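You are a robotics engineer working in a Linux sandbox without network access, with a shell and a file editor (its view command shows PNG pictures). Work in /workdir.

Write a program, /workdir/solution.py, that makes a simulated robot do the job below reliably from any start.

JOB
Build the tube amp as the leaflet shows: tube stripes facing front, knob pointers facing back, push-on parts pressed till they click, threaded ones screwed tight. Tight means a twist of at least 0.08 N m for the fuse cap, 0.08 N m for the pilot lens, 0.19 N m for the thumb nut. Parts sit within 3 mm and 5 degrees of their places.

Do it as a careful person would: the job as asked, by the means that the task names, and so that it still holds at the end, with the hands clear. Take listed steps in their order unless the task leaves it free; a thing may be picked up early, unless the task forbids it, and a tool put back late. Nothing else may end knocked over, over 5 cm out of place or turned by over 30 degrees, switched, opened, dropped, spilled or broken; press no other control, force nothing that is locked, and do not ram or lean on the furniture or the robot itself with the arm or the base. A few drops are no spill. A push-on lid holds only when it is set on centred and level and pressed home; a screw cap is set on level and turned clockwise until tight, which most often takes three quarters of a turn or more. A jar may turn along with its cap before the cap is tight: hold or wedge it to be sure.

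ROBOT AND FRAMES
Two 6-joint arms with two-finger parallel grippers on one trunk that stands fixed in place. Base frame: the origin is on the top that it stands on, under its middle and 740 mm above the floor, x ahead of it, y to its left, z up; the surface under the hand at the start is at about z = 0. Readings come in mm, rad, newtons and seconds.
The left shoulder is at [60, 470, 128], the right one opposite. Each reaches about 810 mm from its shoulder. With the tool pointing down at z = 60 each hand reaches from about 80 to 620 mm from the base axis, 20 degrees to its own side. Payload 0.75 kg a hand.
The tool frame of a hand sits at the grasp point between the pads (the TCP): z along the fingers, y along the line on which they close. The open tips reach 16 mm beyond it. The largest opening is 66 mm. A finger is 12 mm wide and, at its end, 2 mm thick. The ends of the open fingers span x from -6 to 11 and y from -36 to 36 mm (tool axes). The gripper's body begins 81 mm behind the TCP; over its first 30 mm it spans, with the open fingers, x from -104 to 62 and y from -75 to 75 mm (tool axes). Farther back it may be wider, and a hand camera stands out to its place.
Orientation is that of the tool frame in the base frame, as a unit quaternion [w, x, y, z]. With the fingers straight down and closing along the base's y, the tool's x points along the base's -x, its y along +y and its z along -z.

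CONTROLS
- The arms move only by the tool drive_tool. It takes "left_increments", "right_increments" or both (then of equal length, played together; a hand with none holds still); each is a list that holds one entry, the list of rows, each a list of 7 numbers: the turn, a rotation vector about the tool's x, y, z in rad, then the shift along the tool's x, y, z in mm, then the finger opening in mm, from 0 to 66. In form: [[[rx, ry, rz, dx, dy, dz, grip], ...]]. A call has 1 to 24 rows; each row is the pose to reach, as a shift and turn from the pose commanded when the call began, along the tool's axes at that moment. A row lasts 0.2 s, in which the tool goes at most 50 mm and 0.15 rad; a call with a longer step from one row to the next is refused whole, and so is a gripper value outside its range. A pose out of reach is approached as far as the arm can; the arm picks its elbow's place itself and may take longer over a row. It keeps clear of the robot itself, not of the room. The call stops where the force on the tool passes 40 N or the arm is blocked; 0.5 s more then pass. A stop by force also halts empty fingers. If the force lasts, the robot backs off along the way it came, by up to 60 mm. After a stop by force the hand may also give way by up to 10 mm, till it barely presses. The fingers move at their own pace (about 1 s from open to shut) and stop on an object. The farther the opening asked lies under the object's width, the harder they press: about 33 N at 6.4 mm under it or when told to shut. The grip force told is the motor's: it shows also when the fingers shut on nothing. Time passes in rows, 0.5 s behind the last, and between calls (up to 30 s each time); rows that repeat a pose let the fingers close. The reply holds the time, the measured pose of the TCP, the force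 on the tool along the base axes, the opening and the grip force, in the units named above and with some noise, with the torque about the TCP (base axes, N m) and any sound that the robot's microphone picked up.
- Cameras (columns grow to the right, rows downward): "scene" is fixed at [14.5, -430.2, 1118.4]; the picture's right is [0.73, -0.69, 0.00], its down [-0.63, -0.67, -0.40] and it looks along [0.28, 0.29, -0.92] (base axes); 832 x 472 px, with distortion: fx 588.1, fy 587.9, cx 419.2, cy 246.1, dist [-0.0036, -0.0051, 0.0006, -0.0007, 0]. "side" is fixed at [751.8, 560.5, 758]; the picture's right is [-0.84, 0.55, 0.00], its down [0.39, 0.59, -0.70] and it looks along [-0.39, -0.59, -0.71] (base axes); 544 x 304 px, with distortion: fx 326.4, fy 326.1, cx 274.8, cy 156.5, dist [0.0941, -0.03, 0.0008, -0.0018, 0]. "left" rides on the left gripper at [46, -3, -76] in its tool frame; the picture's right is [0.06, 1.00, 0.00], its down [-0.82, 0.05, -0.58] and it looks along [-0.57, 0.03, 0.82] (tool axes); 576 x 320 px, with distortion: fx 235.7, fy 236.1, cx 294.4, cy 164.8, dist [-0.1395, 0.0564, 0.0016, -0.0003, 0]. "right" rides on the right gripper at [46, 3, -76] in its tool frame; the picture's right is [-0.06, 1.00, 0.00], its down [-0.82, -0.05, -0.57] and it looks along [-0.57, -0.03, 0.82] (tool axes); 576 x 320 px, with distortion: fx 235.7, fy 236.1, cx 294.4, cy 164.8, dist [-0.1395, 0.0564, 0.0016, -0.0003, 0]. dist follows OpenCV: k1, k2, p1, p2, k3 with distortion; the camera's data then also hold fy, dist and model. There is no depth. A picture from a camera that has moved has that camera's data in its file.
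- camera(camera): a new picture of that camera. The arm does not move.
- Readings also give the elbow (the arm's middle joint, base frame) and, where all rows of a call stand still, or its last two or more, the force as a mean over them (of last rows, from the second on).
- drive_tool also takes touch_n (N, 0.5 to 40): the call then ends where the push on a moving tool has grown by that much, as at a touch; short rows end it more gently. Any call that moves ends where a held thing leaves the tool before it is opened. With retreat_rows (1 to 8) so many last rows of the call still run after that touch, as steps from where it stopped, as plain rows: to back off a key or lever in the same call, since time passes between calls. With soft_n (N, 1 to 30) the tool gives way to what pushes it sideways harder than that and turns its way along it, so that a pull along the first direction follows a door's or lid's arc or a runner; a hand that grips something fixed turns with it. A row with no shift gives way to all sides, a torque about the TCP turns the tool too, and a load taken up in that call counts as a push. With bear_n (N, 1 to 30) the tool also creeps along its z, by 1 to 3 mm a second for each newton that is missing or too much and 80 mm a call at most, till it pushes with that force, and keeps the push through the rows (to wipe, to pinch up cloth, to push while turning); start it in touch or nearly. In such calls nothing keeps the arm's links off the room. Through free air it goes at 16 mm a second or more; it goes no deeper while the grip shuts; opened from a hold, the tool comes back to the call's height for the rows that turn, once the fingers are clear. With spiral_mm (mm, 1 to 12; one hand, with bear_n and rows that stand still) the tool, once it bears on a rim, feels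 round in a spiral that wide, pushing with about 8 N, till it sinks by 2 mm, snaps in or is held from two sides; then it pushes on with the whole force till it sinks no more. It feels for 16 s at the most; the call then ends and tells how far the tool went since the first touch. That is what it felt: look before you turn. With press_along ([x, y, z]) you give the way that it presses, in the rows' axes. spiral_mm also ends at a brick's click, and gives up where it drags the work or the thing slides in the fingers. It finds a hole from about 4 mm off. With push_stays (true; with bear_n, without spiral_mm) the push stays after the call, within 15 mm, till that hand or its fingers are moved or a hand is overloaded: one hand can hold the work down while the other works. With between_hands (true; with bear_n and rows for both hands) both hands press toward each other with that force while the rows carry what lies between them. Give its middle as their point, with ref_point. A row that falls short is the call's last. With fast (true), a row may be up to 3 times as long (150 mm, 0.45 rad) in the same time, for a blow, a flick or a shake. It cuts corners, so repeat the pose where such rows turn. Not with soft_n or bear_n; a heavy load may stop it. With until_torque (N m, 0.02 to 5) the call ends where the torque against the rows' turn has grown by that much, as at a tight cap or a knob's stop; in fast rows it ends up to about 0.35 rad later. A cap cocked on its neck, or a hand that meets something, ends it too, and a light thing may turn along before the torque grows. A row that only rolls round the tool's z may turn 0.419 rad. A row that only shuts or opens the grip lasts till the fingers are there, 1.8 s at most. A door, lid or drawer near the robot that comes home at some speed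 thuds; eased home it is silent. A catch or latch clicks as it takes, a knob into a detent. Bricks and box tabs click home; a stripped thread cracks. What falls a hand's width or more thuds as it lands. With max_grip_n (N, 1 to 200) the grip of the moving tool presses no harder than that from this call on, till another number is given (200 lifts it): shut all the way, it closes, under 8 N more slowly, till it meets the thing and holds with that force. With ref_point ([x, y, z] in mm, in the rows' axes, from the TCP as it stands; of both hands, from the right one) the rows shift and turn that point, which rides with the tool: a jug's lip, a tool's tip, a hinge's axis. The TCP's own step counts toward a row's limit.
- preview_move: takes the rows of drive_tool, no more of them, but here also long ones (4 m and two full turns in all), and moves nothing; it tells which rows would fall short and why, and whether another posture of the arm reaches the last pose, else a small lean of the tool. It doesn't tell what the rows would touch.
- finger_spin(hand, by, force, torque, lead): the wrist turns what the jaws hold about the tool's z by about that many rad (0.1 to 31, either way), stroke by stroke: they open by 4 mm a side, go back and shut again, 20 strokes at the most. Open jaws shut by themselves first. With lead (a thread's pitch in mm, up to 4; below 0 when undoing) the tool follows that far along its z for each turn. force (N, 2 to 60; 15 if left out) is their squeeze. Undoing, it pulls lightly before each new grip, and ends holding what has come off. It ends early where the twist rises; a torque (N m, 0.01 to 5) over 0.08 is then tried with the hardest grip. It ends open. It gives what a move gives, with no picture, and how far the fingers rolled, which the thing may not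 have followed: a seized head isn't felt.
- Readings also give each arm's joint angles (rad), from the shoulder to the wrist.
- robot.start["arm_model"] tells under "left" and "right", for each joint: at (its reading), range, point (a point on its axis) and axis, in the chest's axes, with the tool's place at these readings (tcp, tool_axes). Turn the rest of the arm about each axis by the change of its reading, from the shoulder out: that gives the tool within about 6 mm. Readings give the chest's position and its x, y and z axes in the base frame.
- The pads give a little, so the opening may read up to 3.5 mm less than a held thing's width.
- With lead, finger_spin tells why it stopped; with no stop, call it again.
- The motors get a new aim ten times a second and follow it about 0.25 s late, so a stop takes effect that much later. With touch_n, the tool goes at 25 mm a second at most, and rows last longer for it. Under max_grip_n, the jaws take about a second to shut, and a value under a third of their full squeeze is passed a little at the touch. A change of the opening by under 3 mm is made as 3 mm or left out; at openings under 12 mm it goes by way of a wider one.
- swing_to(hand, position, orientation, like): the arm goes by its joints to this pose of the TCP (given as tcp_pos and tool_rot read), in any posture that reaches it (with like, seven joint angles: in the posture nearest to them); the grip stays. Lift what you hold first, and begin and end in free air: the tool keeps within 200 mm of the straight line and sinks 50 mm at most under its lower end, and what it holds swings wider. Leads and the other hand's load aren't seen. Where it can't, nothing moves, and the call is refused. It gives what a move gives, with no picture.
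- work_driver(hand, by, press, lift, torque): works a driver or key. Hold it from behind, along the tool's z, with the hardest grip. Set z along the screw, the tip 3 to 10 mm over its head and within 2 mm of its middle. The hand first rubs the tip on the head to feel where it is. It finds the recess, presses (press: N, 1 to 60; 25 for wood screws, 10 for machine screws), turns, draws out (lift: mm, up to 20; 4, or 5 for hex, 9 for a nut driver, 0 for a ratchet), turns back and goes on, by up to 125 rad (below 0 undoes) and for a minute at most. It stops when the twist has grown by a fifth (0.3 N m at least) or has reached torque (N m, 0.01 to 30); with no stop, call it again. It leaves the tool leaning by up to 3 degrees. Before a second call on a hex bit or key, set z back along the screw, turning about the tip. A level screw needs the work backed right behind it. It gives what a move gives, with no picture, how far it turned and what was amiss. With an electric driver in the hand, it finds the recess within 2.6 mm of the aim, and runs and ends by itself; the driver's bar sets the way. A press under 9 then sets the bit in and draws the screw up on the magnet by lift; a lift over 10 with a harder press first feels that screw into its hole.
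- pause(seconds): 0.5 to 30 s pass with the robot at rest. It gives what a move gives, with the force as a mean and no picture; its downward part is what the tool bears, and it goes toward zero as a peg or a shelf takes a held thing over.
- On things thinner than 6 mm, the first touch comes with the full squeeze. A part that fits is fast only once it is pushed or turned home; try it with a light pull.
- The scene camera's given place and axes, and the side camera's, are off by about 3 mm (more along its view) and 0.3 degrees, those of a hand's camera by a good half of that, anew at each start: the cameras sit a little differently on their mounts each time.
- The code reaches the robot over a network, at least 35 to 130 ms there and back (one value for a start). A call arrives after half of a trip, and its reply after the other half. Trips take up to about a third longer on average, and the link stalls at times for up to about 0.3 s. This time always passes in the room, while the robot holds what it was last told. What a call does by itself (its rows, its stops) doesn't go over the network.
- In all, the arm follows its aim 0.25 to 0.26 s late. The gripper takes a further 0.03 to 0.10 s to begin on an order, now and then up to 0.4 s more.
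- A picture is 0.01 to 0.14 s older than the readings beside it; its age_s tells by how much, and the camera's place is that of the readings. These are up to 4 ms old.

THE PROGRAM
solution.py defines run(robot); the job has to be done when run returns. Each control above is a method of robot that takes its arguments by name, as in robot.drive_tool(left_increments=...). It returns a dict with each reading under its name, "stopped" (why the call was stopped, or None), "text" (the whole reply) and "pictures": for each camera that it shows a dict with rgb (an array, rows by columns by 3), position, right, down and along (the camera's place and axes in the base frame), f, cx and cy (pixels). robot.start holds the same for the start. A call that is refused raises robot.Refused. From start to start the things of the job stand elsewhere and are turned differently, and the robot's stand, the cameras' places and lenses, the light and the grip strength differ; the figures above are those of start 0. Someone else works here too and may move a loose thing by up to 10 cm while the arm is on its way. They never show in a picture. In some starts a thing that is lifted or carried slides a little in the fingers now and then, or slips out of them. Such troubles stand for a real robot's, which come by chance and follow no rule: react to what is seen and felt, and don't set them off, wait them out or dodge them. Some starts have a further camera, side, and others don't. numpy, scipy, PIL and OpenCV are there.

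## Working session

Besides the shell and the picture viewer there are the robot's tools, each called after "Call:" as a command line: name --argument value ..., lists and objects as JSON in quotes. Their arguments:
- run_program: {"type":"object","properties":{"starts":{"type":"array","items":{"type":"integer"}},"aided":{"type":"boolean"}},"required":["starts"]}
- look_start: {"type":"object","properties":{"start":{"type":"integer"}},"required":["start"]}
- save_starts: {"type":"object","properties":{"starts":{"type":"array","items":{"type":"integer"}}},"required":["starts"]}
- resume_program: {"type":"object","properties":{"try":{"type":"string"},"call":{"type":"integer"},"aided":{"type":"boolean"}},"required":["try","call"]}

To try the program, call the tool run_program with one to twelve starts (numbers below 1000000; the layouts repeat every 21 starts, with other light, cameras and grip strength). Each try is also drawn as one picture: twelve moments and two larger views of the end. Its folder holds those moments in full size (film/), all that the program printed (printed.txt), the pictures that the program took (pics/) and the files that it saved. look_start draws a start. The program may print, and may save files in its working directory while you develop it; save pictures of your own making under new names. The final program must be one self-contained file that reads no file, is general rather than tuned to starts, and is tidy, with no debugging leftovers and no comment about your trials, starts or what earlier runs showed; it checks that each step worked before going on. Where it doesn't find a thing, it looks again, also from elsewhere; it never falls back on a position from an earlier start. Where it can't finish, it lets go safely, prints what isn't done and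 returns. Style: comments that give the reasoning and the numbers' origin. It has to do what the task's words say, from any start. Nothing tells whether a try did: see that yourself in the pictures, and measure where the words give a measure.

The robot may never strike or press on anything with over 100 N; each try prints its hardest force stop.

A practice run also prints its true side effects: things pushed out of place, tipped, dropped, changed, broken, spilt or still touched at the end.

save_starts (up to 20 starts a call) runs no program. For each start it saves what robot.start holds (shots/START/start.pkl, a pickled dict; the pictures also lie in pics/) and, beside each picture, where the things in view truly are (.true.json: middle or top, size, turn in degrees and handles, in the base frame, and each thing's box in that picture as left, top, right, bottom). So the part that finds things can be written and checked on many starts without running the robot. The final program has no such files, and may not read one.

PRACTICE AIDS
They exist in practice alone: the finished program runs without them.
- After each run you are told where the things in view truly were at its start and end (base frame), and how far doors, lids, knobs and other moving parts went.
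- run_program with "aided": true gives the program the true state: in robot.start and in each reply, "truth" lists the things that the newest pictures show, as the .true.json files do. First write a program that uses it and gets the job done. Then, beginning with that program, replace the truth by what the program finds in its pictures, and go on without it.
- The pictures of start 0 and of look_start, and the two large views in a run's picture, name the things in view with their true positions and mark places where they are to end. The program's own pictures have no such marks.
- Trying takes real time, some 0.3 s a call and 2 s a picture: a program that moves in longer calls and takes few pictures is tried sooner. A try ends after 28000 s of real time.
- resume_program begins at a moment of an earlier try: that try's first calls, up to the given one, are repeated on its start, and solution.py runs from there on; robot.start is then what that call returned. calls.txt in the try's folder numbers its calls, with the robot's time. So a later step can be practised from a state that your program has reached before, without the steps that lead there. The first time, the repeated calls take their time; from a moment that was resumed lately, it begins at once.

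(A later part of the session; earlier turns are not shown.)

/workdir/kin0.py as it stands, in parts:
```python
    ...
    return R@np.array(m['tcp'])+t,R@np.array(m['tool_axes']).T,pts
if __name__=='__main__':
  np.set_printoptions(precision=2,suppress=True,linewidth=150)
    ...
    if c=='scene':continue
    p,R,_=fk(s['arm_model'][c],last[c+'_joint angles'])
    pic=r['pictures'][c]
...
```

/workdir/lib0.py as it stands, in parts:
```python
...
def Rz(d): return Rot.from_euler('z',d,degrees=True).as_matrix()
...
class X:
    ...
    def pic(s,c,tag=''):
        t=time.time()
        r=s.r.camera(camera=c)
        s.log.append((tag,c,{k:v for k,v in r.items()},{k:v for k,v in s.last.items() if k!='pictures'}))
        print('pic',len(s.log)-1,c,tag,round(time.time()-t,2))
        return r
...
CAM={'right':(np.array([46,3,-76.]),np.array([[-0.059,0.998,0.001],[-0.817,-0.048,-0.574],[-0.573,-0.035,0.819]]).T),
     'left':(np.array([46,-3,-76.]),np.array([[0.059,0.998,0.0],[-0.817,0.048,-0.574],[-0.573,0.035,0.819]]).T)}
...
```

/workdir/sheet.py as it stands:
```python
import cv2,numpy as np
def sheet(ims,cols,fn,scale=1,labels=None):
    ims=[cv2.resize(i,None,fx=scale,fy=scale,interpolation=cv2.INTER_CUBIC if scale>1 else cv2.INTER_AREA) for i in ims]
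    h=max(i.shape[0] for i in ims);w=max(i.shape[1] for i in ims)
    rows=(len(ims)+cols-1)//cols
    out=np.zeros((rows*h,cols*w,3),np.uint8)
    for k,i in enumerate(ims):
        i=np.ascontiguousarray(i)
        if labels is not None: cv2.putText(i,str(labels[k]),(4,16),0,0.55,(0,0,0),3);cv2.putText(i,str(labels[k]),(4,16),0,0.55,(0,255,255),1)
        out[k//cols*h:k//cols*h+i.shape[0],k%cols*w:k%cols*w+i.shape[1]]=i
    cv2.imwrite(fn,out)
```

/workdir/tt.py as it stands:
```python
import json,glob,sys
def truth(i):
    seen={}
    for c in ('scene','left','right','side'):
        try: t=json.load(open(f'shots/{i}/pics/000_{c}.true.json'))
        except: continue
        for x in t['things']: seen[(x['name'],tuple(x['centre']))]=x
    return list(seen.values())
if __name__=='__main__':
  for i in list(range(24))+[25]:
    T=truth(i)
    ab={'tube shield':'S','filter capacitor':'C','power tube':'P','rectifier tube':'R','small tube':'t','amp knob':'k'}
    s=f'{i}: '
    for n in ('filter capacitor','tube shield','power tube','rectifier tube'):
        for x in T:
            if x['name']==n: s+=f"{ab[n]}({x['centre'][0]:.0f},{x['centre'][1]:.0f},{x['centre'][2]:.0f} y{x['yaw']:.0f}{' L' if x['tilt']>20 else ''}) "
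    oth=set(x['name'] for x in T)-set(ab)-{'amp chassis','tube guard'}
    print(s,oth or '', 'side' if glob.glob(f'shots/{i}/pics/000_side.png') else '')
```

View /workdir/v/a.png

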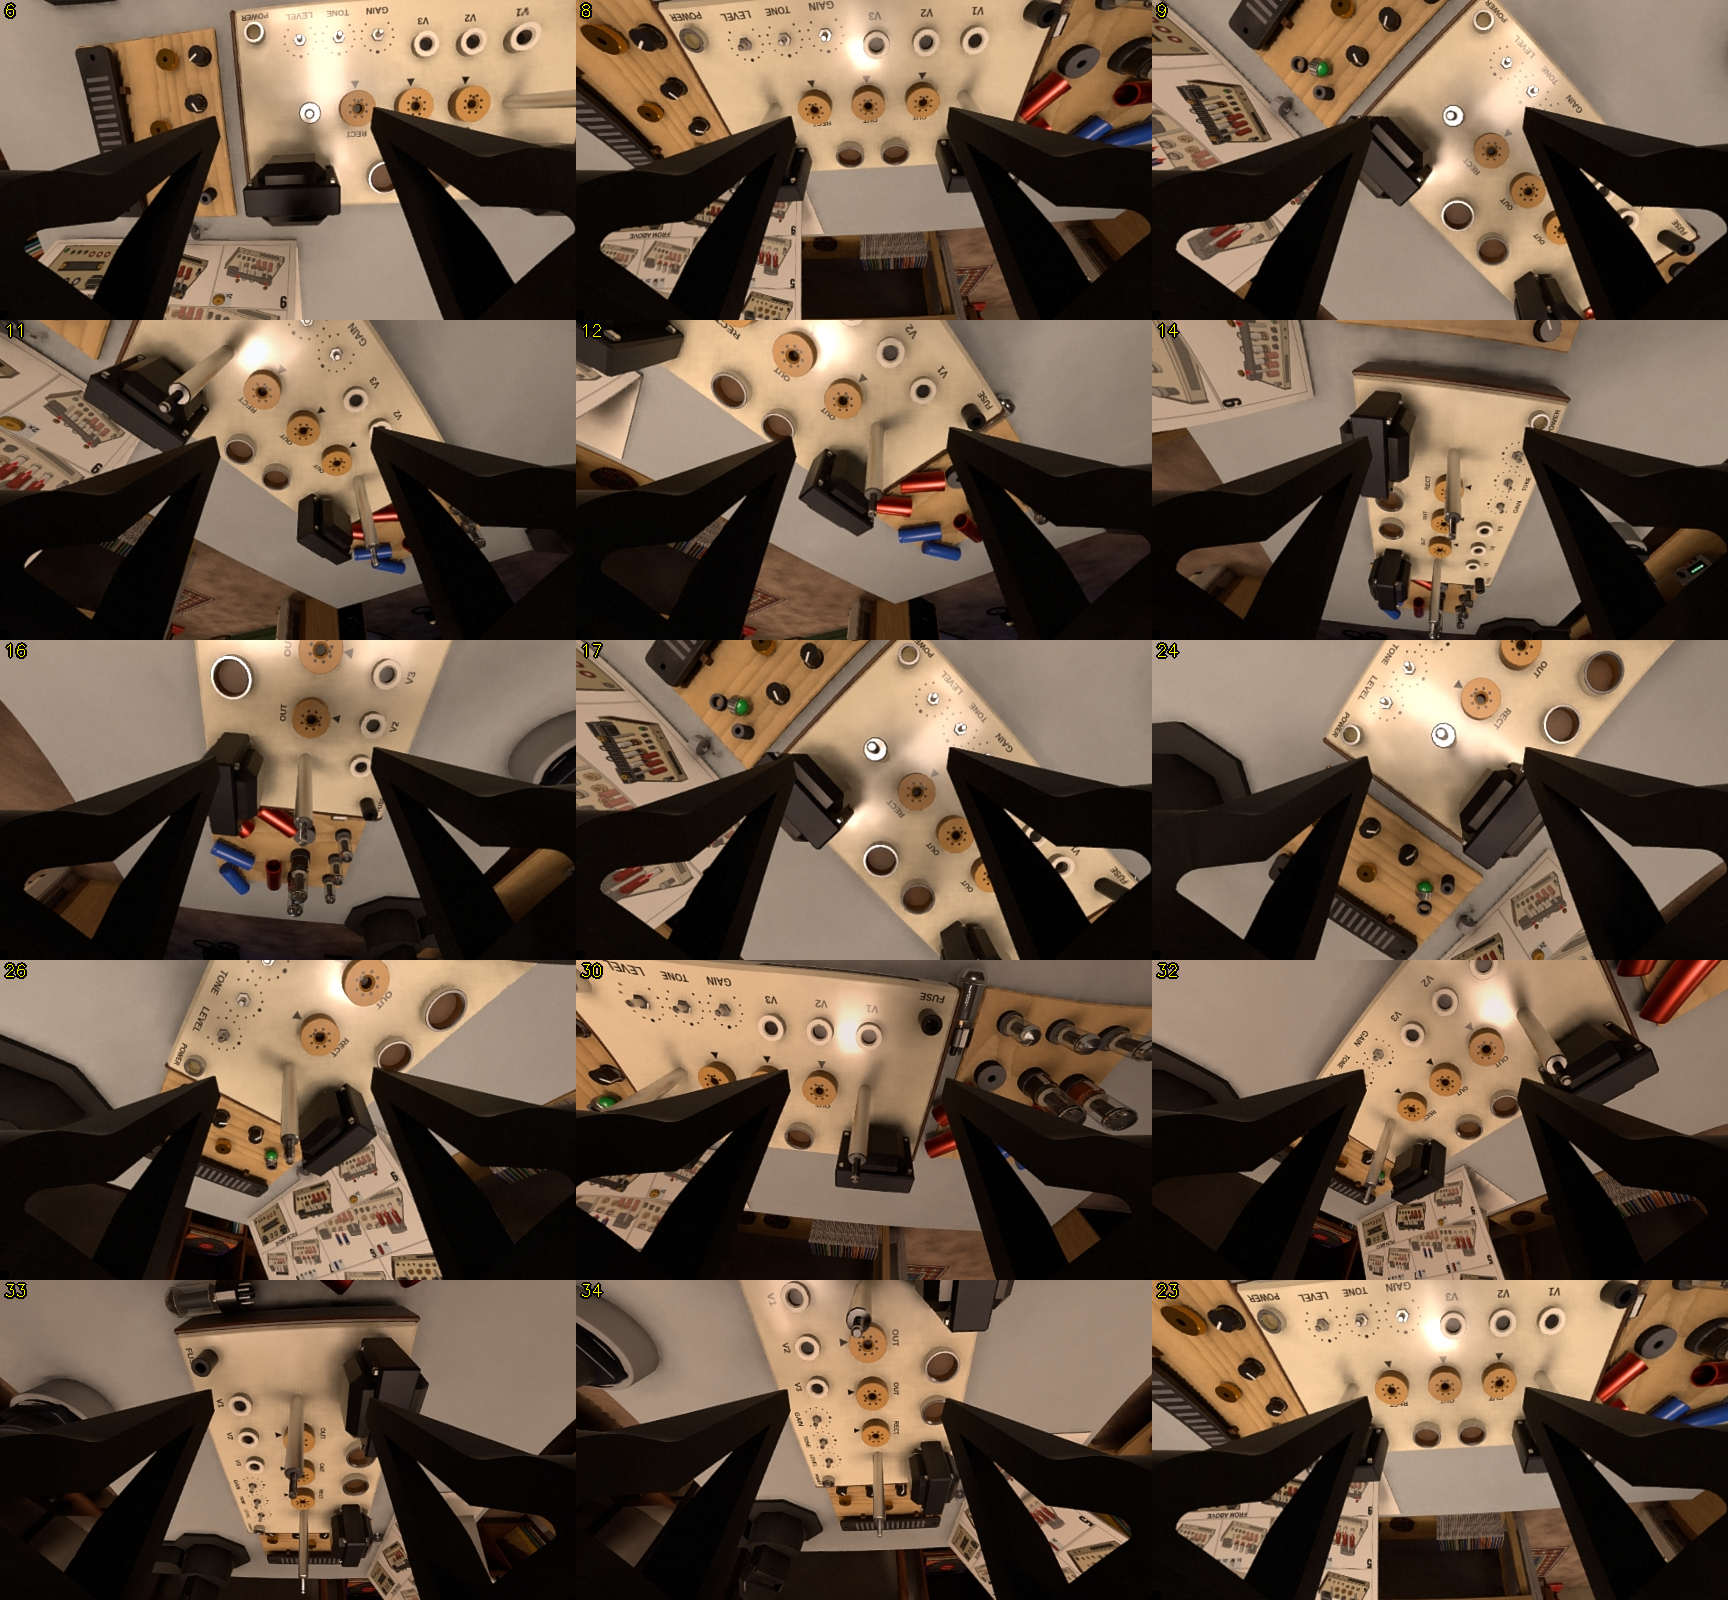

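```bash
cd /workdir; cat > cam0.py <<'EOF'
import numpy as np,cv2,pickle
from lib0 import *
def proj(p,P,R=None,t=None):
    P=np.asarray(P,float)
    if R is None: R=np.array([p['right'],p['down'],p['along']]).T;t=np.array(p['position'])
    Q=(P-t)@R
    x=Q[...,0]/Q[...,2];y=Q[...,1]/Q[...,2]
    k1,k2,p1,p2,k3=p['dist'];r2=x*x+y*y
    g=1+r2*(k1+r2*(k2+r2*k3))
    u=x*g+2*p1*x*y+p2*(r2+2*x*x);v=y*g+p1*(r2+2*y*y)+2*p2*x*y
    return np.stack([u*p['f']+p['cx'],v*p['fy']+p['cy']],-1)
def ray(p,uv):
    K=np.array([[p['f'],0,p['cx']],[0,p['fy'],p['cy']],[0,0,1]])
    n=cv2.undistortPointsIter(np.array(uv,float).reshape(-1,1,2),K,np.array(p['dist']),None,None,(3,50,1e-10)).reshape(-1,2)
    return np.c_[n,np.ones(len(n))]
EOF
python3 - <<'EOF'
from cam0 import *
from tt import truth
from sheet import sheet
S=[]
for i in list(range(24))+[25,42,44,46]:
    s=pickle.load(open(f'shots/{i}/start.pkl','rb'))
    c=[x for x in truth(i) if x['name']=='amp chassis'][0]
    S.append((s['pictures']['scene'],Rz(c['yaw']),np.array(c['centre'][:2]+[0])))
L=pickle.load(open('runs/005_start2/log.pkl','rb'))
X,Y=np.meshgrid(np.arange(-200,200,.5),np.arange(125,-125,-.5))
outs=[]
for z in (42,48,54):
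    ims=[]
    for p,R,t in S:
        uv=proj(p,np.stack([X,Y,0*X+z],-1)@R.T+t).astype(np.float32)
        ims.append(cv2.remap(p['rgb'],uv[...,0],uv[...,1],cv2.INTER_CUBIC))
    outs.append(np.percentile(np.array(ims),62,axis=0).astype(np.uint8)[...,::-1])
p=L[28][2]['pictures']['scene']
uv=proj(p,np.stack([X,Y,0*X+46],-1)@Rz(-90).T+[325,-75,0]).astype(np.float32)
outs.append(cv2.remap(p['rgb'],uv[...,0],uv[...,1],cv2.INTER_CUBIC)[...,::-1])
sheet(outs,2,'v/a.png')
EOF
```

```text
(no output)
```

View /workdir/v/a.png

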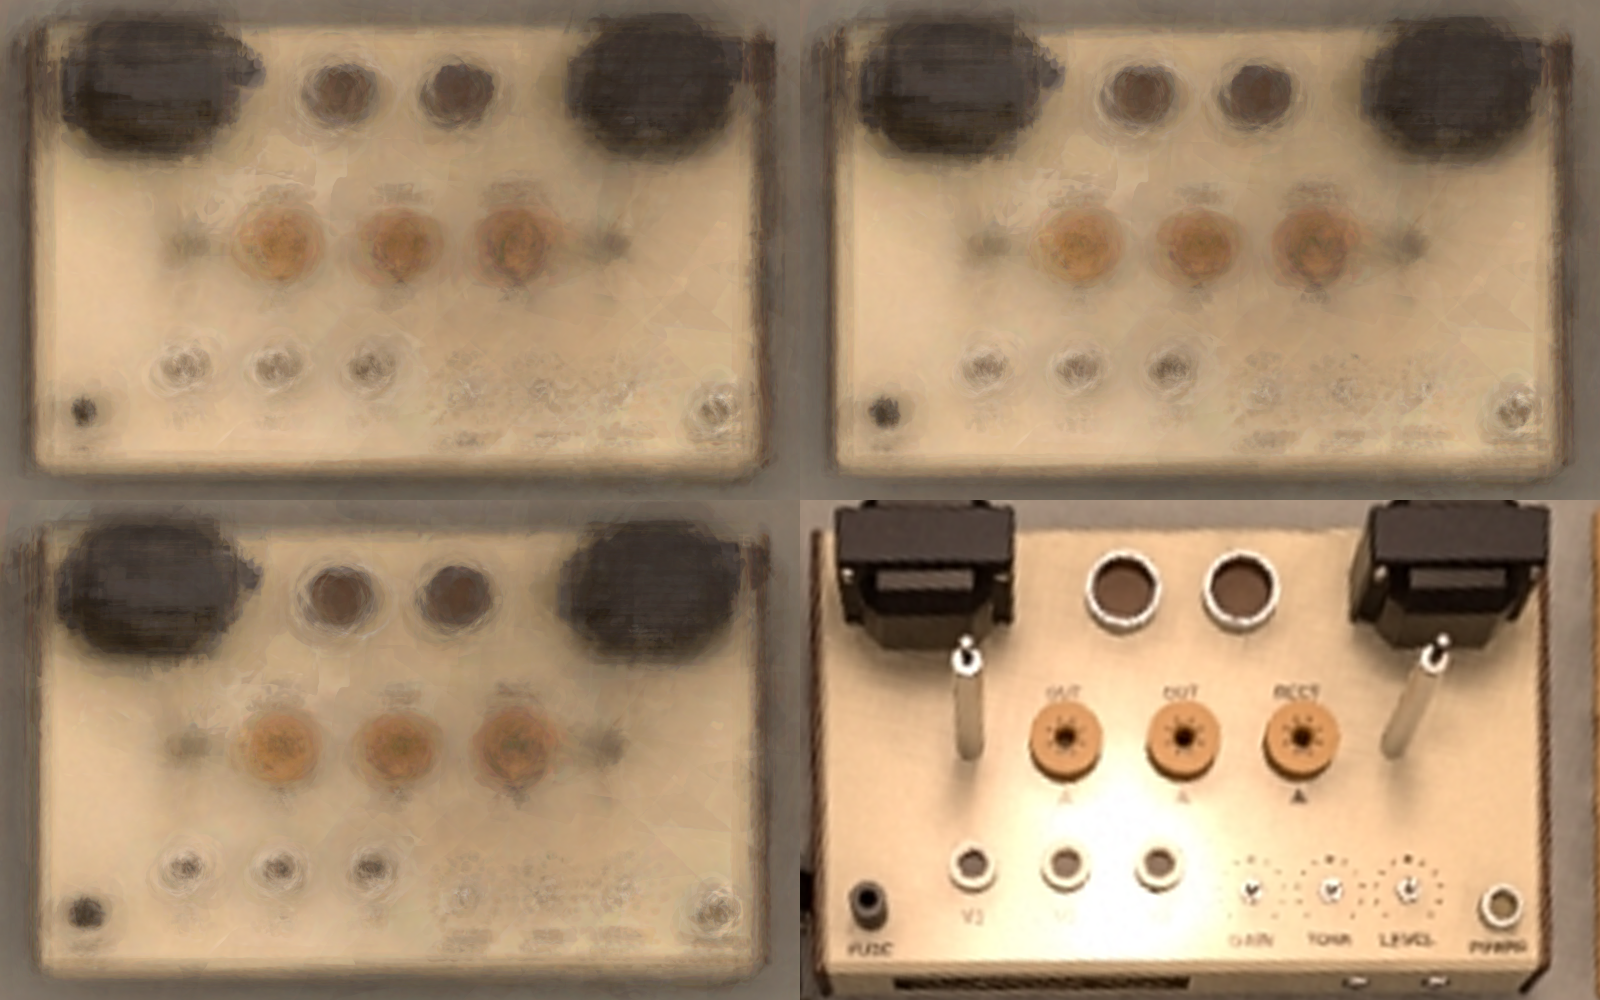

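```bash
cd /workdir; python3 -c "
import pickle,cv2,numpy as np
from sheet import sheet
L=pickle.load(open('runs/005_start2/log.pkl','rb'))
L4=pickle.load(open('runs/004_start2/log.pkl','rb'))
g=lambda L,i:L[i][2]['pictures'][L[i][1]]['rgb'][:,:,::-1]
C=[(L,12,170,0),(L,11,150,10),(L,30,270,10),(L,26,160,10),(L4,3,400,0),(L4,0,420,20),(L,24,380,10),(L,16,190,0),(L4,6,40,20)]
sheet([g(l,i)[y:y+125,x:x+140] for l,i,x,y in C],3,'v/a.png',4)
"
```

```text
(no output)
```

View /workdir/v/a.png

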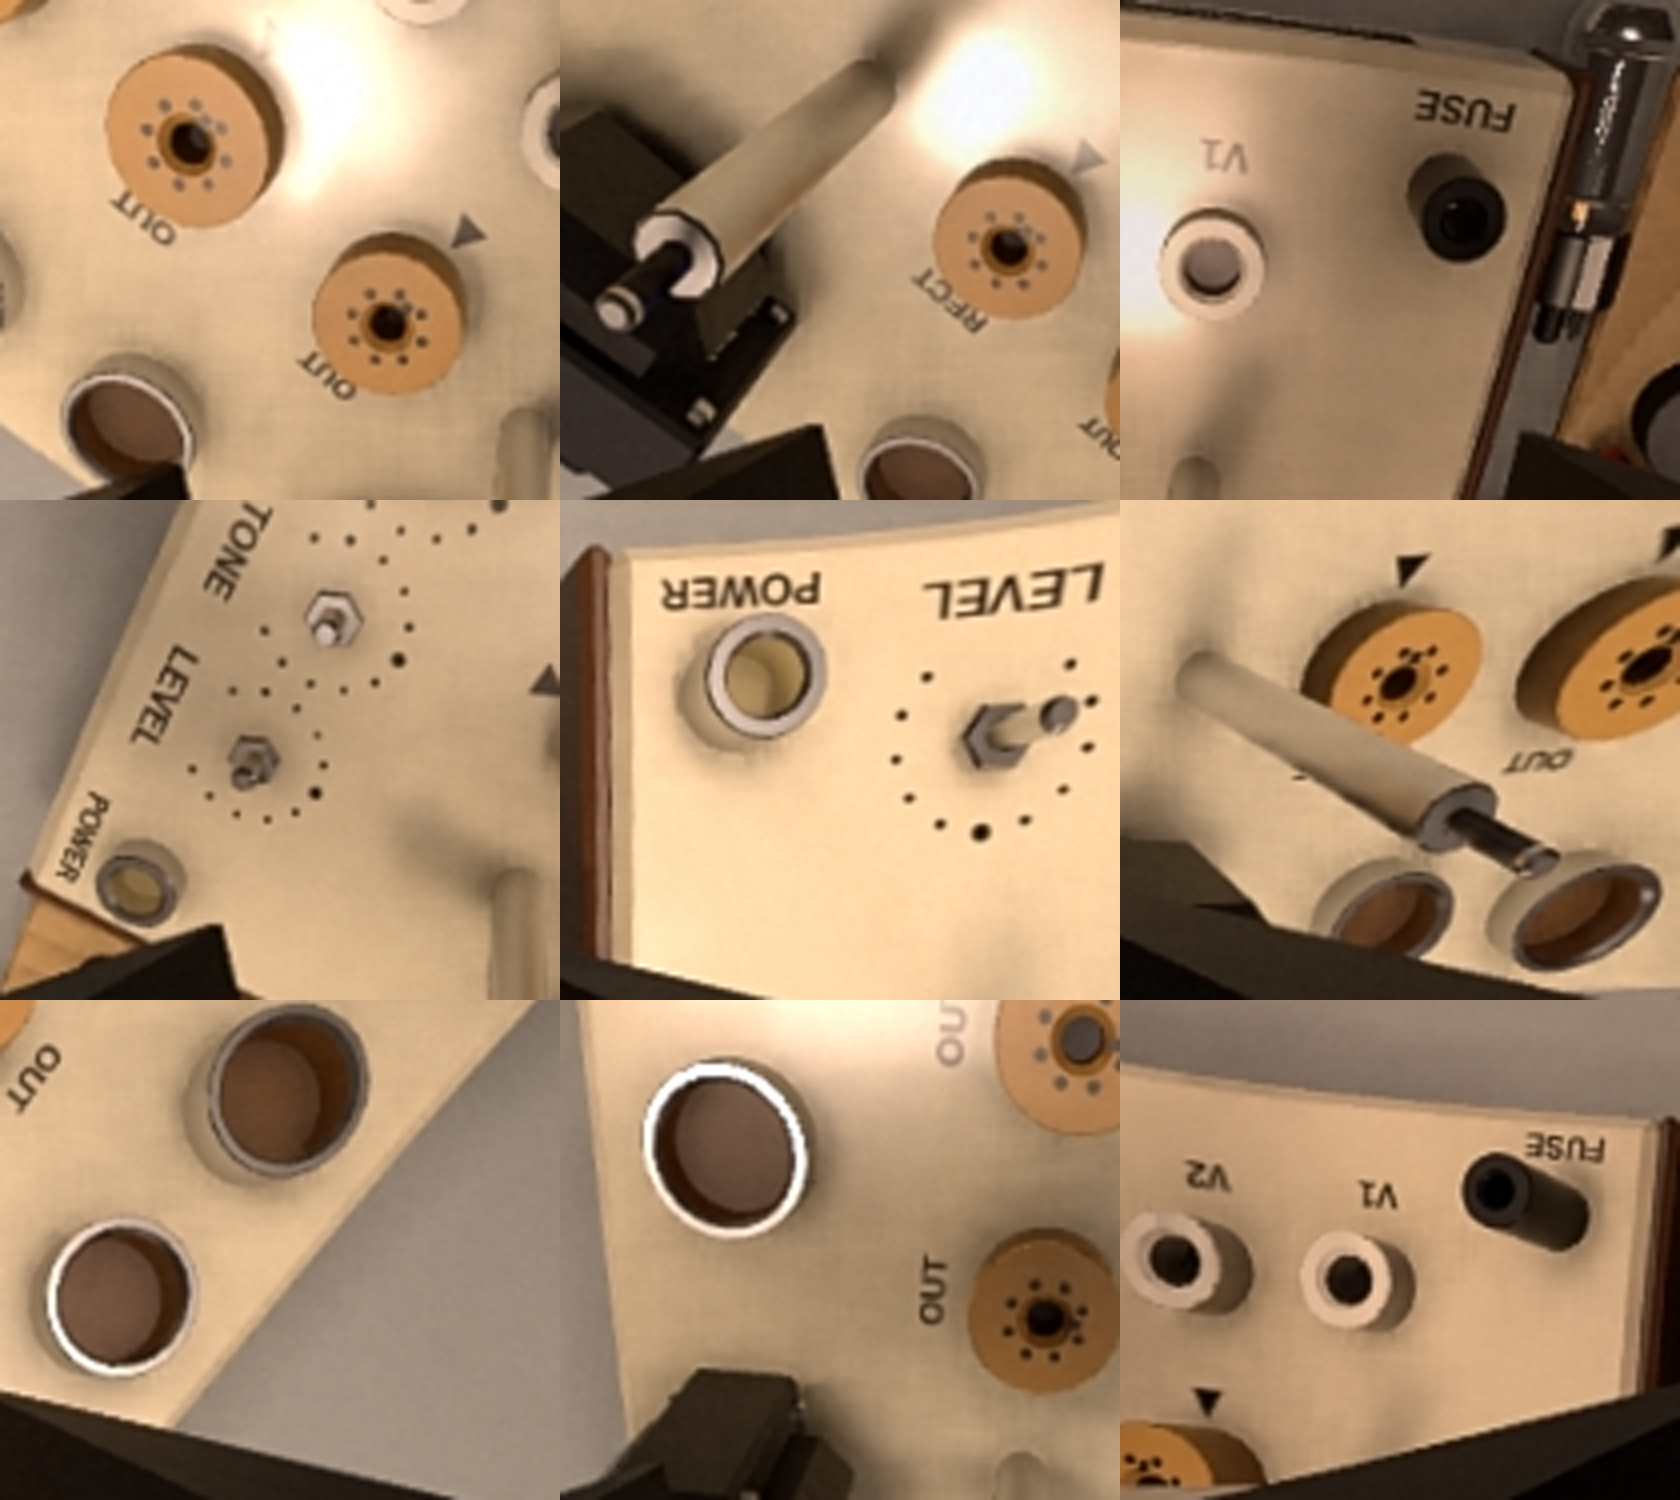

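```bash
cd /workdir; cat > ba.py <<'EOF'
from cam0 import *
from sheet import sheet
import sys
from scipy.ndimage import map_coordinates
np.set_printoptions(precision=2,suppress=True,linewidth=170)
P0=dict(zp=45,zo=56,Ro=18,Rpin=8.7,Rh=4.3,ox=60,o2=0,sx0=-106,sx1=-59,sx2=-12,sy=-61,zs=57,Rs=11.5,Rsi=6,cx=30,cy=75,zc=59,Rc=18,Rci=15,
  kx0=32,kx1=72,kx2=112,ky=-73,Rd=17,ad=27,fx=-158,fy=-83,zf=70,Rf=8,lx=158,ly=-83,zl=55,Rl=9.5,Rli=7,px=105,zt=160,Rt=7,ty=-27,ex=180,ey=110,ef=-110,ze=44,zk=62)
def model(p):
    E=[];D=[]
    def circ(x,y,z,r,pol,n=None):
        a=np.linspace(0,2*np.pi,n or 28,endpoint=False);c,s=np.cos(a),np.sin(a)
        E.append(np.c_[x+r*c,y+r*s,z+0*a,-s,c,0*a,pol+0*a])
    def line(a,b,pol,n):
        a,b=np.array(a,float),np.array(b,float);t=(b-a)/np.linalg.norm(b-a)
        E.append(np.c_[np.linspace(a,b,n),np.tile(t,(n,1)),np.full(n,pol)])
    for x in (-p['ox'],p['o2'],p['ox']):
        circ(x,0,p['zo'],p['Ro'],0,40)
        for k in range(8):
            a=np.radians(22.5+45*k)
            if k not in(5,6): D.append([x+p['Rpin']*np.cos(a),p['Rpin']*np.sin(a),p['zo'],1.2])
        D.append([x,p['ty'],p['zp'],2.5])
    for i in range(3):
        circ(p[f'sx{i}'],p['sy'],p['zs'],p['Rs'],-1);circ(p[f'sx{i}'],p['sy'],p['zs'],p['Rsi'],1,20)
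        for k in range(-5,6):
            a=np.radians(p['ad']*k);D.append([p[f'kx{i}']+p['Rd']*np.sin(a),p['ky']+p['Rd']*np.cos(a),p['zp'],1.4 if k==0 else .9])
    for s in(-1,1):
        circ(s*p['cx'],p['cy'],p['zc'],p['Rci'],1,36)
        circ(s*p['px'],0,p['zt'],p['Rt'],0,20)
    circ(p['fx'],p['fy'],p['zf'],p['Rf'],0,20)
    circ(p['lx'],p['ly'],p['zl'],p['Rl'],0,20);circ(p['lx'],p['ly'],p['zl'],p['Rli'],0,20)
    line([-p['ex'],100,p['ze']],[-p['ex'],-105,p['ze']],-1,25);line([p['ex'],-105,p['ze']],[p['ex'],30,p['ze']],-1,25)
    line([80,p['ey'],p['ze']],[-80,p['ey'],p['ze']],-1,25);line([-170,p['ef'],p['ze']],[170,p['ef'],p['ze']],-1,35)
    return np.vstack(E),np.array(D)
class V:
    def __init__(s,pic,R,t):
        s.p=pic;s.R0,s.t0=R,t;s.R,s.t=R.copy(),t.copy()
        rgb=pic['rgb'].astype(np.float32)
        s.L=cv2.GaussianBlur(np.log(rgb+25),(0,0),.7)
        s.g=s.L.mean(2)
        dark=(cv2.GaussianBlur(rgb.max(2),(0,0),1)<38).astype(np.uint8)
        dark=cv2.morphologyEx(dark,cv2.MORPH_OPEN,np.ones((9,9)))
        n,lab=cv2.connectedComponents(dark)
        s.bad=cv2.dilate(np.isin(lab,[k for k in set(lab[-1]) if k]).astype(np.uint8),np.ones((9,9)))>0
        s.bad[:4]=s.bad[-4:]=True;s.bad[:,:4]=s.bad[:,-4:]=True
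        s.blob=cv2.GaussianBlur(s.g,(0,0),2.2)-cv2.GaussianBlur(s.g,(0,0),.6)
    def pr(s,P,d=None):
        R,t=s.R,s.t
        if d is not None: R=R@Rot.from_rotvec(d[:3]).as_matrix();t=t+d[3:]
        return proj(s.p,P,R,t)
    def ok(s,P,uv):
        Q=(P-s.t)@s.R
        o=(Q[:,2]>30)&(np.hypot(Q[:,0],Q[:,1])<1.6*Q[:,2])&(uv[:,0]>3)&(uv[:,1]>3)&(uv[:,0]<572)&(uv[:,1]<316)
        o[o]=~s.bad[uv[o,1].round().astype(int),uv[o,0].round().astype(int)]
        return o
    def edges(s,E):
        uv=s.pr(E[:,:3]);T=s.pr(E[:,:3]+.2*E[:,3:6])-uv;T/=np.linalg.norm(T,axis=1)[:,None]
        return uv,np.c_[-T[:,1],T[:,0]]
    def coarse(s,E,D):
        gx=cv2.Sobel(cv2.GaussianBlur(s.g,(0,0),1.5),-1,1,0)/8;gy=cv2.Sobel(cv2.GaussianBlur(s.g,(0,0),1.5),-1,0,1)/8
        m=np.hypot(gx,gy)+.02;gx,gy=[np.pad(np.where(s.bad,0,g/m),60) for g in(gx,gy)]
        best=(-1,)
        R0,t0=s.R,s.t
        for rz in np.radians([-4,-2,0,2,4]):
          for dz in(-10,0,10):
            for it in range(1):
                s.R=R0@Rot.from_rotvec([0,0,rz]).as_matrix();s.t=t0+R0[:,2]*dz
                uv,N=s.edges(E);o=s.ok(E[:,:3],uv)
                S=np.mgrid[-30:31:2,-30:31:2].reshape(2,-1).T
                I=(uv[o].round().astype(int)+60)[None]+S[:,None]
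                v=gx[I[...,1],I[...,0]]*N[o,0]+gy[I[...,1],I[...,0]]*N[o,1]
                v=np.where(E[o,6]==0,abs(v)-.25,v*E[o,6]).sum(1)
                k=v.argmax()
                if v[k]>best[0]: best=(v[k],s.R,s.t,S[k],E[o,:3],uv[o]+S[k])
        s.R,s.t=best[1:3]
        for it in range(4):
            r=(best[5]-s.pr(best[4])).ravel();J=np.stack([(s.pr(best[4],d*e)-s.pr(best[4])).ravel()/e for d,e in zip(np.eye(6),[1e-4]*3+[1e-2]*3)],1)
            s.upd(np.linalg.solve(J.T@J+np.diag([1e3]*3+[5]*3),J.T@r))
    def upd(s,d): s.R=s.R@Rot.from_rotvec(d[:3]).as_matrix();s.t=s.t+d[3:]
    def match(s,E,D,rng):
        uv,N=s.edges(E);o=np.flatnonzero(s.ok(E[:,:3],uv));uv,N=uv[o],N[o]
        k=np.arange(-rng-1,rng+1.01,.5);G=(uv[:,None]+k[None,:,None]*N[:,None]).astype(np.float32)
        pr=cv2.remap(s.L,G[...,0],G[...,1],cv2.INTER_CUBIC);d=pr[:,2:]-pr[:,:-2];k=k[1:-1]
        m=np.linalg.norm(d,axis=2)*np.where((E[o,6]==0)[:,None]|(d.sum(2)*E[o,6:7]>0),1,0)
        pk=(m[:,1:-1]>=m[:,2:])&(m[:,1:-1]>m[:,:-2])
        sc=np.where(pk,np.minimum(m[:,1:-1],.25)*np.exp(-.5*(k[1:-1]/rng*1.3)**2),0);j=sc.argmax(1)+1;i=np.arange(len(j))
        a,b,c=m[i,j-1],m[i,j],m[i,j+1];off=k[j]+.25*(a-c)/np.minimum(a-2*b+c,-1e-6)
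        g=sc.max(1)>.035
        s.me=(o[g],(uv+off[:,None]*N)[g],N[g])
        uv=s.pr(D[:,:3]);o=np.flatnonzero(s.ok(D[:,:3],uv)&(np.linalg.norm(D[:,:3]-s.t,axis=1)<300));I=[];U=[]
        r=min(rng,3)
        for n in o:
            k=np.arange(-r,r+.01,.25,dtype=np.float32);X,Y=np.meshgrid(k+np.float32(uv[n,0]),k+np.float32(uv[n,1]))
            b=cv2.remap(s.blob if D[n,3]<2 else -cv2.GaussianBlur(s.g,(0,0),2),X,Y,cv2.INTER_CUBIC);y,x=np.unravel_index(b.argmax(),b.shape)
            if 0<x<len(k)-1 and 0<y<len(k)-1 and b.max()-b.min()>.03: I.append(n);U.append([X[y,x],Y[y,x]])
        s.md=(np.array(I,int),np.array(U).reshape(-1,2))
    def res(s,E,D,d=None):
        i,u,N=s.me;j,w=s.md
        return np.r_[((u-s.pr(E[i,:3],d))*N).sum(1),1.5*(w-s.pr(D[j,:3],d)).ravel()]
    def jac(s,E,D):
        r=s.res(E,D);return r,np.stack([(r-s.res(E,D,d*e))/e for d,e in zip(np.eye(6),[1e-5]*3+[1e-3]*3)],1)
    def refine(s,E,D,rngs):
        for rng in rngs:
            s.match(E,D,rng)
            for it in range(3):
                r,J=s.jac(E,D);w=1/(1+(r/(rng*.3))**2)
                s.upd(np.linalg.solve(J.T@(J*w[:,None])+np.diag([1e2]*3+[.01]*3),J.T@(w*r)))
    def draw(s,E,D,k=2):
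        im=cv2.resize(s.p['rgb'][...,::-1],None,fx=k,fy=k,interpolation=cv2.INTER_CUBIC)
        for P,c in((E,(0,255,0)),(D,(255,0,255))):
            uv=s.pr(P[:,:3])
            for u in uv[s.ok(P[:,:3],uv)]: cv2.circle(im,tuple(((u+.5)*k-.5).round().astype(int)),1,c,-1)
        return im
if __name__=='__main__':
    L=pickle.load(open('runs/005_start2/log.pkl','rb'))
    Rc,tc=Rz(-90),np.array([326,-75,0.])
    Vs=[];p=dict(P0);E,D=model(p)
    for t,c,r,l in L:
        if t!='chassis':continue
        q=r['pictures'][c];v=V(q,Rc.T@np.array([q['right'],q['down'],q['along']]).T,Rc.T@(q['position']-tc));v.hand=c;v.last=l
        v.coarse(E,D);v.refine(E,D,[5,4,3,3]);Vs.append(v)
    keys=[k for k in p if k not in('zp','ox','Rh','zk')]
    for rng in(4,4,3,3,3,2,2,2,2):
        E,D=model(p);Ms=[model({**p,k:p[k]+.01}) for k in keys]
        n=len(keys);H=np.eye(n+6*len(Vs))*1e-2;g=np.zeros(len(H));tot=[]
        for i,v in enumerate(Vs):
            v.match(E,D,rng);r,J=v.jac(E,D);J=np.c_[np.stack([(r-v.res(*m))/.01 for m in Ms],1),J];w=1/(1+(r/(rng*.25))**2)
            ix=np.r_[0:n,n+6*i:n+6*i+6];H[np.ix_(ix,ix)]+=J.T@(J*w[:,None]);g[ix]+=J.T@(w*r);tot.append(np.median(abs(r)))
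        d=np.linalg.solve(H,g)
        for i,k in enumerate(keys):p[k]+=d[i]
        for i,v in enumerate(Vs):v.upd(d[n+6*i:n+6*i+6])
        E,D=model(p)
        for v in Vs:v.refine(E,D,[4,2])
    print(np.array(tot));print({k:round(float(x),2) for k,x in p.items()})
    for v in Vs:
        cp,cR=CAM[v.hand];tcp=lambda R,t:t-R@cR.T@cp
        print(v.hand[0],np.array(v.last[v.hand+'_joint angles'])[[0,1,3,4,5,6]],'dtcp',Rc@(tcp(v.R,v.t)-tcp(v.R0,v.t0)),'drot',np.degrees(Rc@Rot.from_matrix(v.R@v.R0.T).as_rotvec()))
    sheet([Vs[i].draw(E,D)[:460,150:1000] for i in(0,5,6,8,20,22)],2,'v/a.png')
    pickle.dump(p,open('chassis_p.pkl','wb'))
EOF
time python3 ba.py
```

```text
[0.82 0.15 0.17 0.17 0.18 0.17 0.16 0.16 0.51 0.22 0.23 0.21 0.22 0.18 0.2  0.75 0.14 0.16 0.27 0.28 0.2  0.22 0.21 0.49 0.19 0.29 0.24]
{'zp': 45.0, 'zo': 59.77, 'Ro': 18.49, 'Rpin': 9.31, 'Rh': 4.3, 'ox': 60.0, 'o2': -0.03, 'sx0': -107.64, 'sx1': -59.98, 'sx2': -12.4, 'sy': -62.33, 'zs': 53.17, 'Rs': 12.46, 'Rsi': 6.49, 'cx': 30.06, 'cy': 76.46, 'zc': 57.16, 'Rc': 18.0, 'Rci': 16.23, 'kx0': 35.16, 'kx1': 75.58, 'kx2': 116.0, 'ky': -74.75, 'Rd': 16.78, 'ad': 27.02, 'fx': -160.6, 'fy': -85.23, 'zf': 68.55, 'Rf': 9.19, 'lx': 162.74, 'ly': -85.1, 'zl': 54.54, 'Rl': 10.3, 'Rli': 7.7, 'px': 106.76, 'zt': 162.07, 'Rt': 6.62, 'ty': -26.24, 'ex': 185.53, 'ey': 112.76, 'ef': -113.96, 'ze': 41.57, 'zk': 62.0}
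r [0.67 0.34 1.17 0.28 1.96 0.73] dtcp [  3.48 -18.67   2.57] drot [ 2.96 -0.83  0.13]
r [ 1.02 -0.06  1.71 -0.07  1.48  1.02] dtcp [ 1.63  1.14 -2.62] drot [-1.31 -3.18 -0.23]
r [ 1.16  0.24  1.28 -0.09  1.57  1.16] dtcp [-0.51  6.43 -2.69] drot [-0.71 -3.3  -0.61]
r [ 0.84  0.46  0.99 -0.01  2.12 -0.04] dtcp [ 2.85  2.27 -4.99] drot [-2.62 -3.27 -0.66]
r [ 0.81 -0.18  1.84  0.    1.43 -0.07] dtcp [ 2.89 -3.67 -2.21] drot [-2.08 -2.8  -0.19]
r [ 1.01  0.07  1.51 -0.01  1.46  0.14] dtcp [ 0.65  2.28 -3.37] drot [-1.18 -3.21 -0.45]
r [ 1.13  0.45  0.99 -0.03  1.62  0.26] dtcp [-1.61  7.6  -4.06] drot [-0.71 -3.55 -1.01]
r [ 1.    0.35  1.22 -0.3   1.91 -0.8 ] dtcp [ 3.39  3.31 -1.29] drot [-1.44 -3.69 -0.03]
r [ 0.59 -0.08  1.7   0.09  1.48 -1.17] dtcp [ 2.56 -2.13 -3.47] drot [-3.2  -2.65 -0.2 ]
r [ 0.83  0.16  1.39  0.07  1.52 -0.91] dtcp [ 4.16  0.54 -4.45] drot [-1.9  -2.57 -0.45]
r [ 0.98  0.53  0.86  0.06  1.7  -0.76] dtcp [ 2.44  6.04 -4.68] drot [-1.46 -2.71 -1.08]
r [ 0.84  0.5   0.99 -0.02  2.11 -0.04] dtcp [ 2.85  2.74 -5.41] drot [-2.59 -3.39 -0.52]
r [ 0.8  -0.22  1.84  0.01  1.43 -0.07] dtcp [ 2.32 -3.87 -1.94] drot [-2.11 -2.87 -0.32]
r [ 1.01  0.07  1.51 -0.02  1.45  0.14] dtcp [ 0.5   2.76 -3.19] drot [-1.37 -3.33 -0.46]
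r [ 1.13  0.45  0.98 -0.02  1.63  0.26] dtcp [-2.04  6.7  -4.32] drot [-0.57 -3.66 -1.  ]
r [0.66 0.4  1.14 0.28 1.96 0.72] dtcp [ 4.06 -0.96  5.56] drot [-0.98 -0.81  1.43]
r [ 1.02 -0.09  1.71 -0.08  1.48  1.03] dtcp [ 1.33  1.35 -1.8 ] drot [-1.34 -3.23 -0.33]
r [ 1.16  0.24  1.28 -0.09  1.57  1.16] dtcp [-0.45  6.38 -2.83] drot [-0.71 -3.34 -0.62]
r [0.56 0.14 1.52 0.44 1.57 1.41] dtcp [  4.09  -4.19 -10.5 ] drot [-2.88 -1.14 -0.13]
r [0.77 0.34 1.17 0.43 1.58 1.66] dtcp [ 3.07  3.25 -9.41] drot [-2.65 -1.76 -0.77]
r [ 1.03  0.2   1.38 -0.08  1.61  1.9 ] dtcp [ 0.87  4.2  -4.11] drot [-1.35 -3.77 -0.33]
r [ 1.15  0.57  0.73 -0.09  1.85  2.  ] dtcp [-0.15  8.42 -2.65] drot [-0.69 -3.1  -1.36]
l [ 1.19  0.39  1.09 -0.08  1.64  1.18] dtcp [-10.69  -0.46  -7.62] drot [-1.94  1.55  2.66]
l [ 1.07  0.23  1.35 -0.03  1.51  0.19] dtcp [-5.57  2.33  3.51] drot [-0.83  2.54  3.17]
l [ 1.15  0.55  0.78 -0.03  1.71  0.27] dtcp [-7.56 -1.13 -7.17] drot [-2.15  1.29  2.37]
l [ 0.89  0.31  1.23  0.06  1.57 -0.85] dtcp [ 0.64  1.76 -4.2 ] drot [-2.34  1.38  2.9 ]
l [ 1.01  0.64  0.61  0.06  1.79 -0.72] dtcp [-0.79 -1.32 -5.14] drot [-2.31  1.53  2.19]
real	0m8.459s
user	0m9.922s
sys	0m0.512s
```

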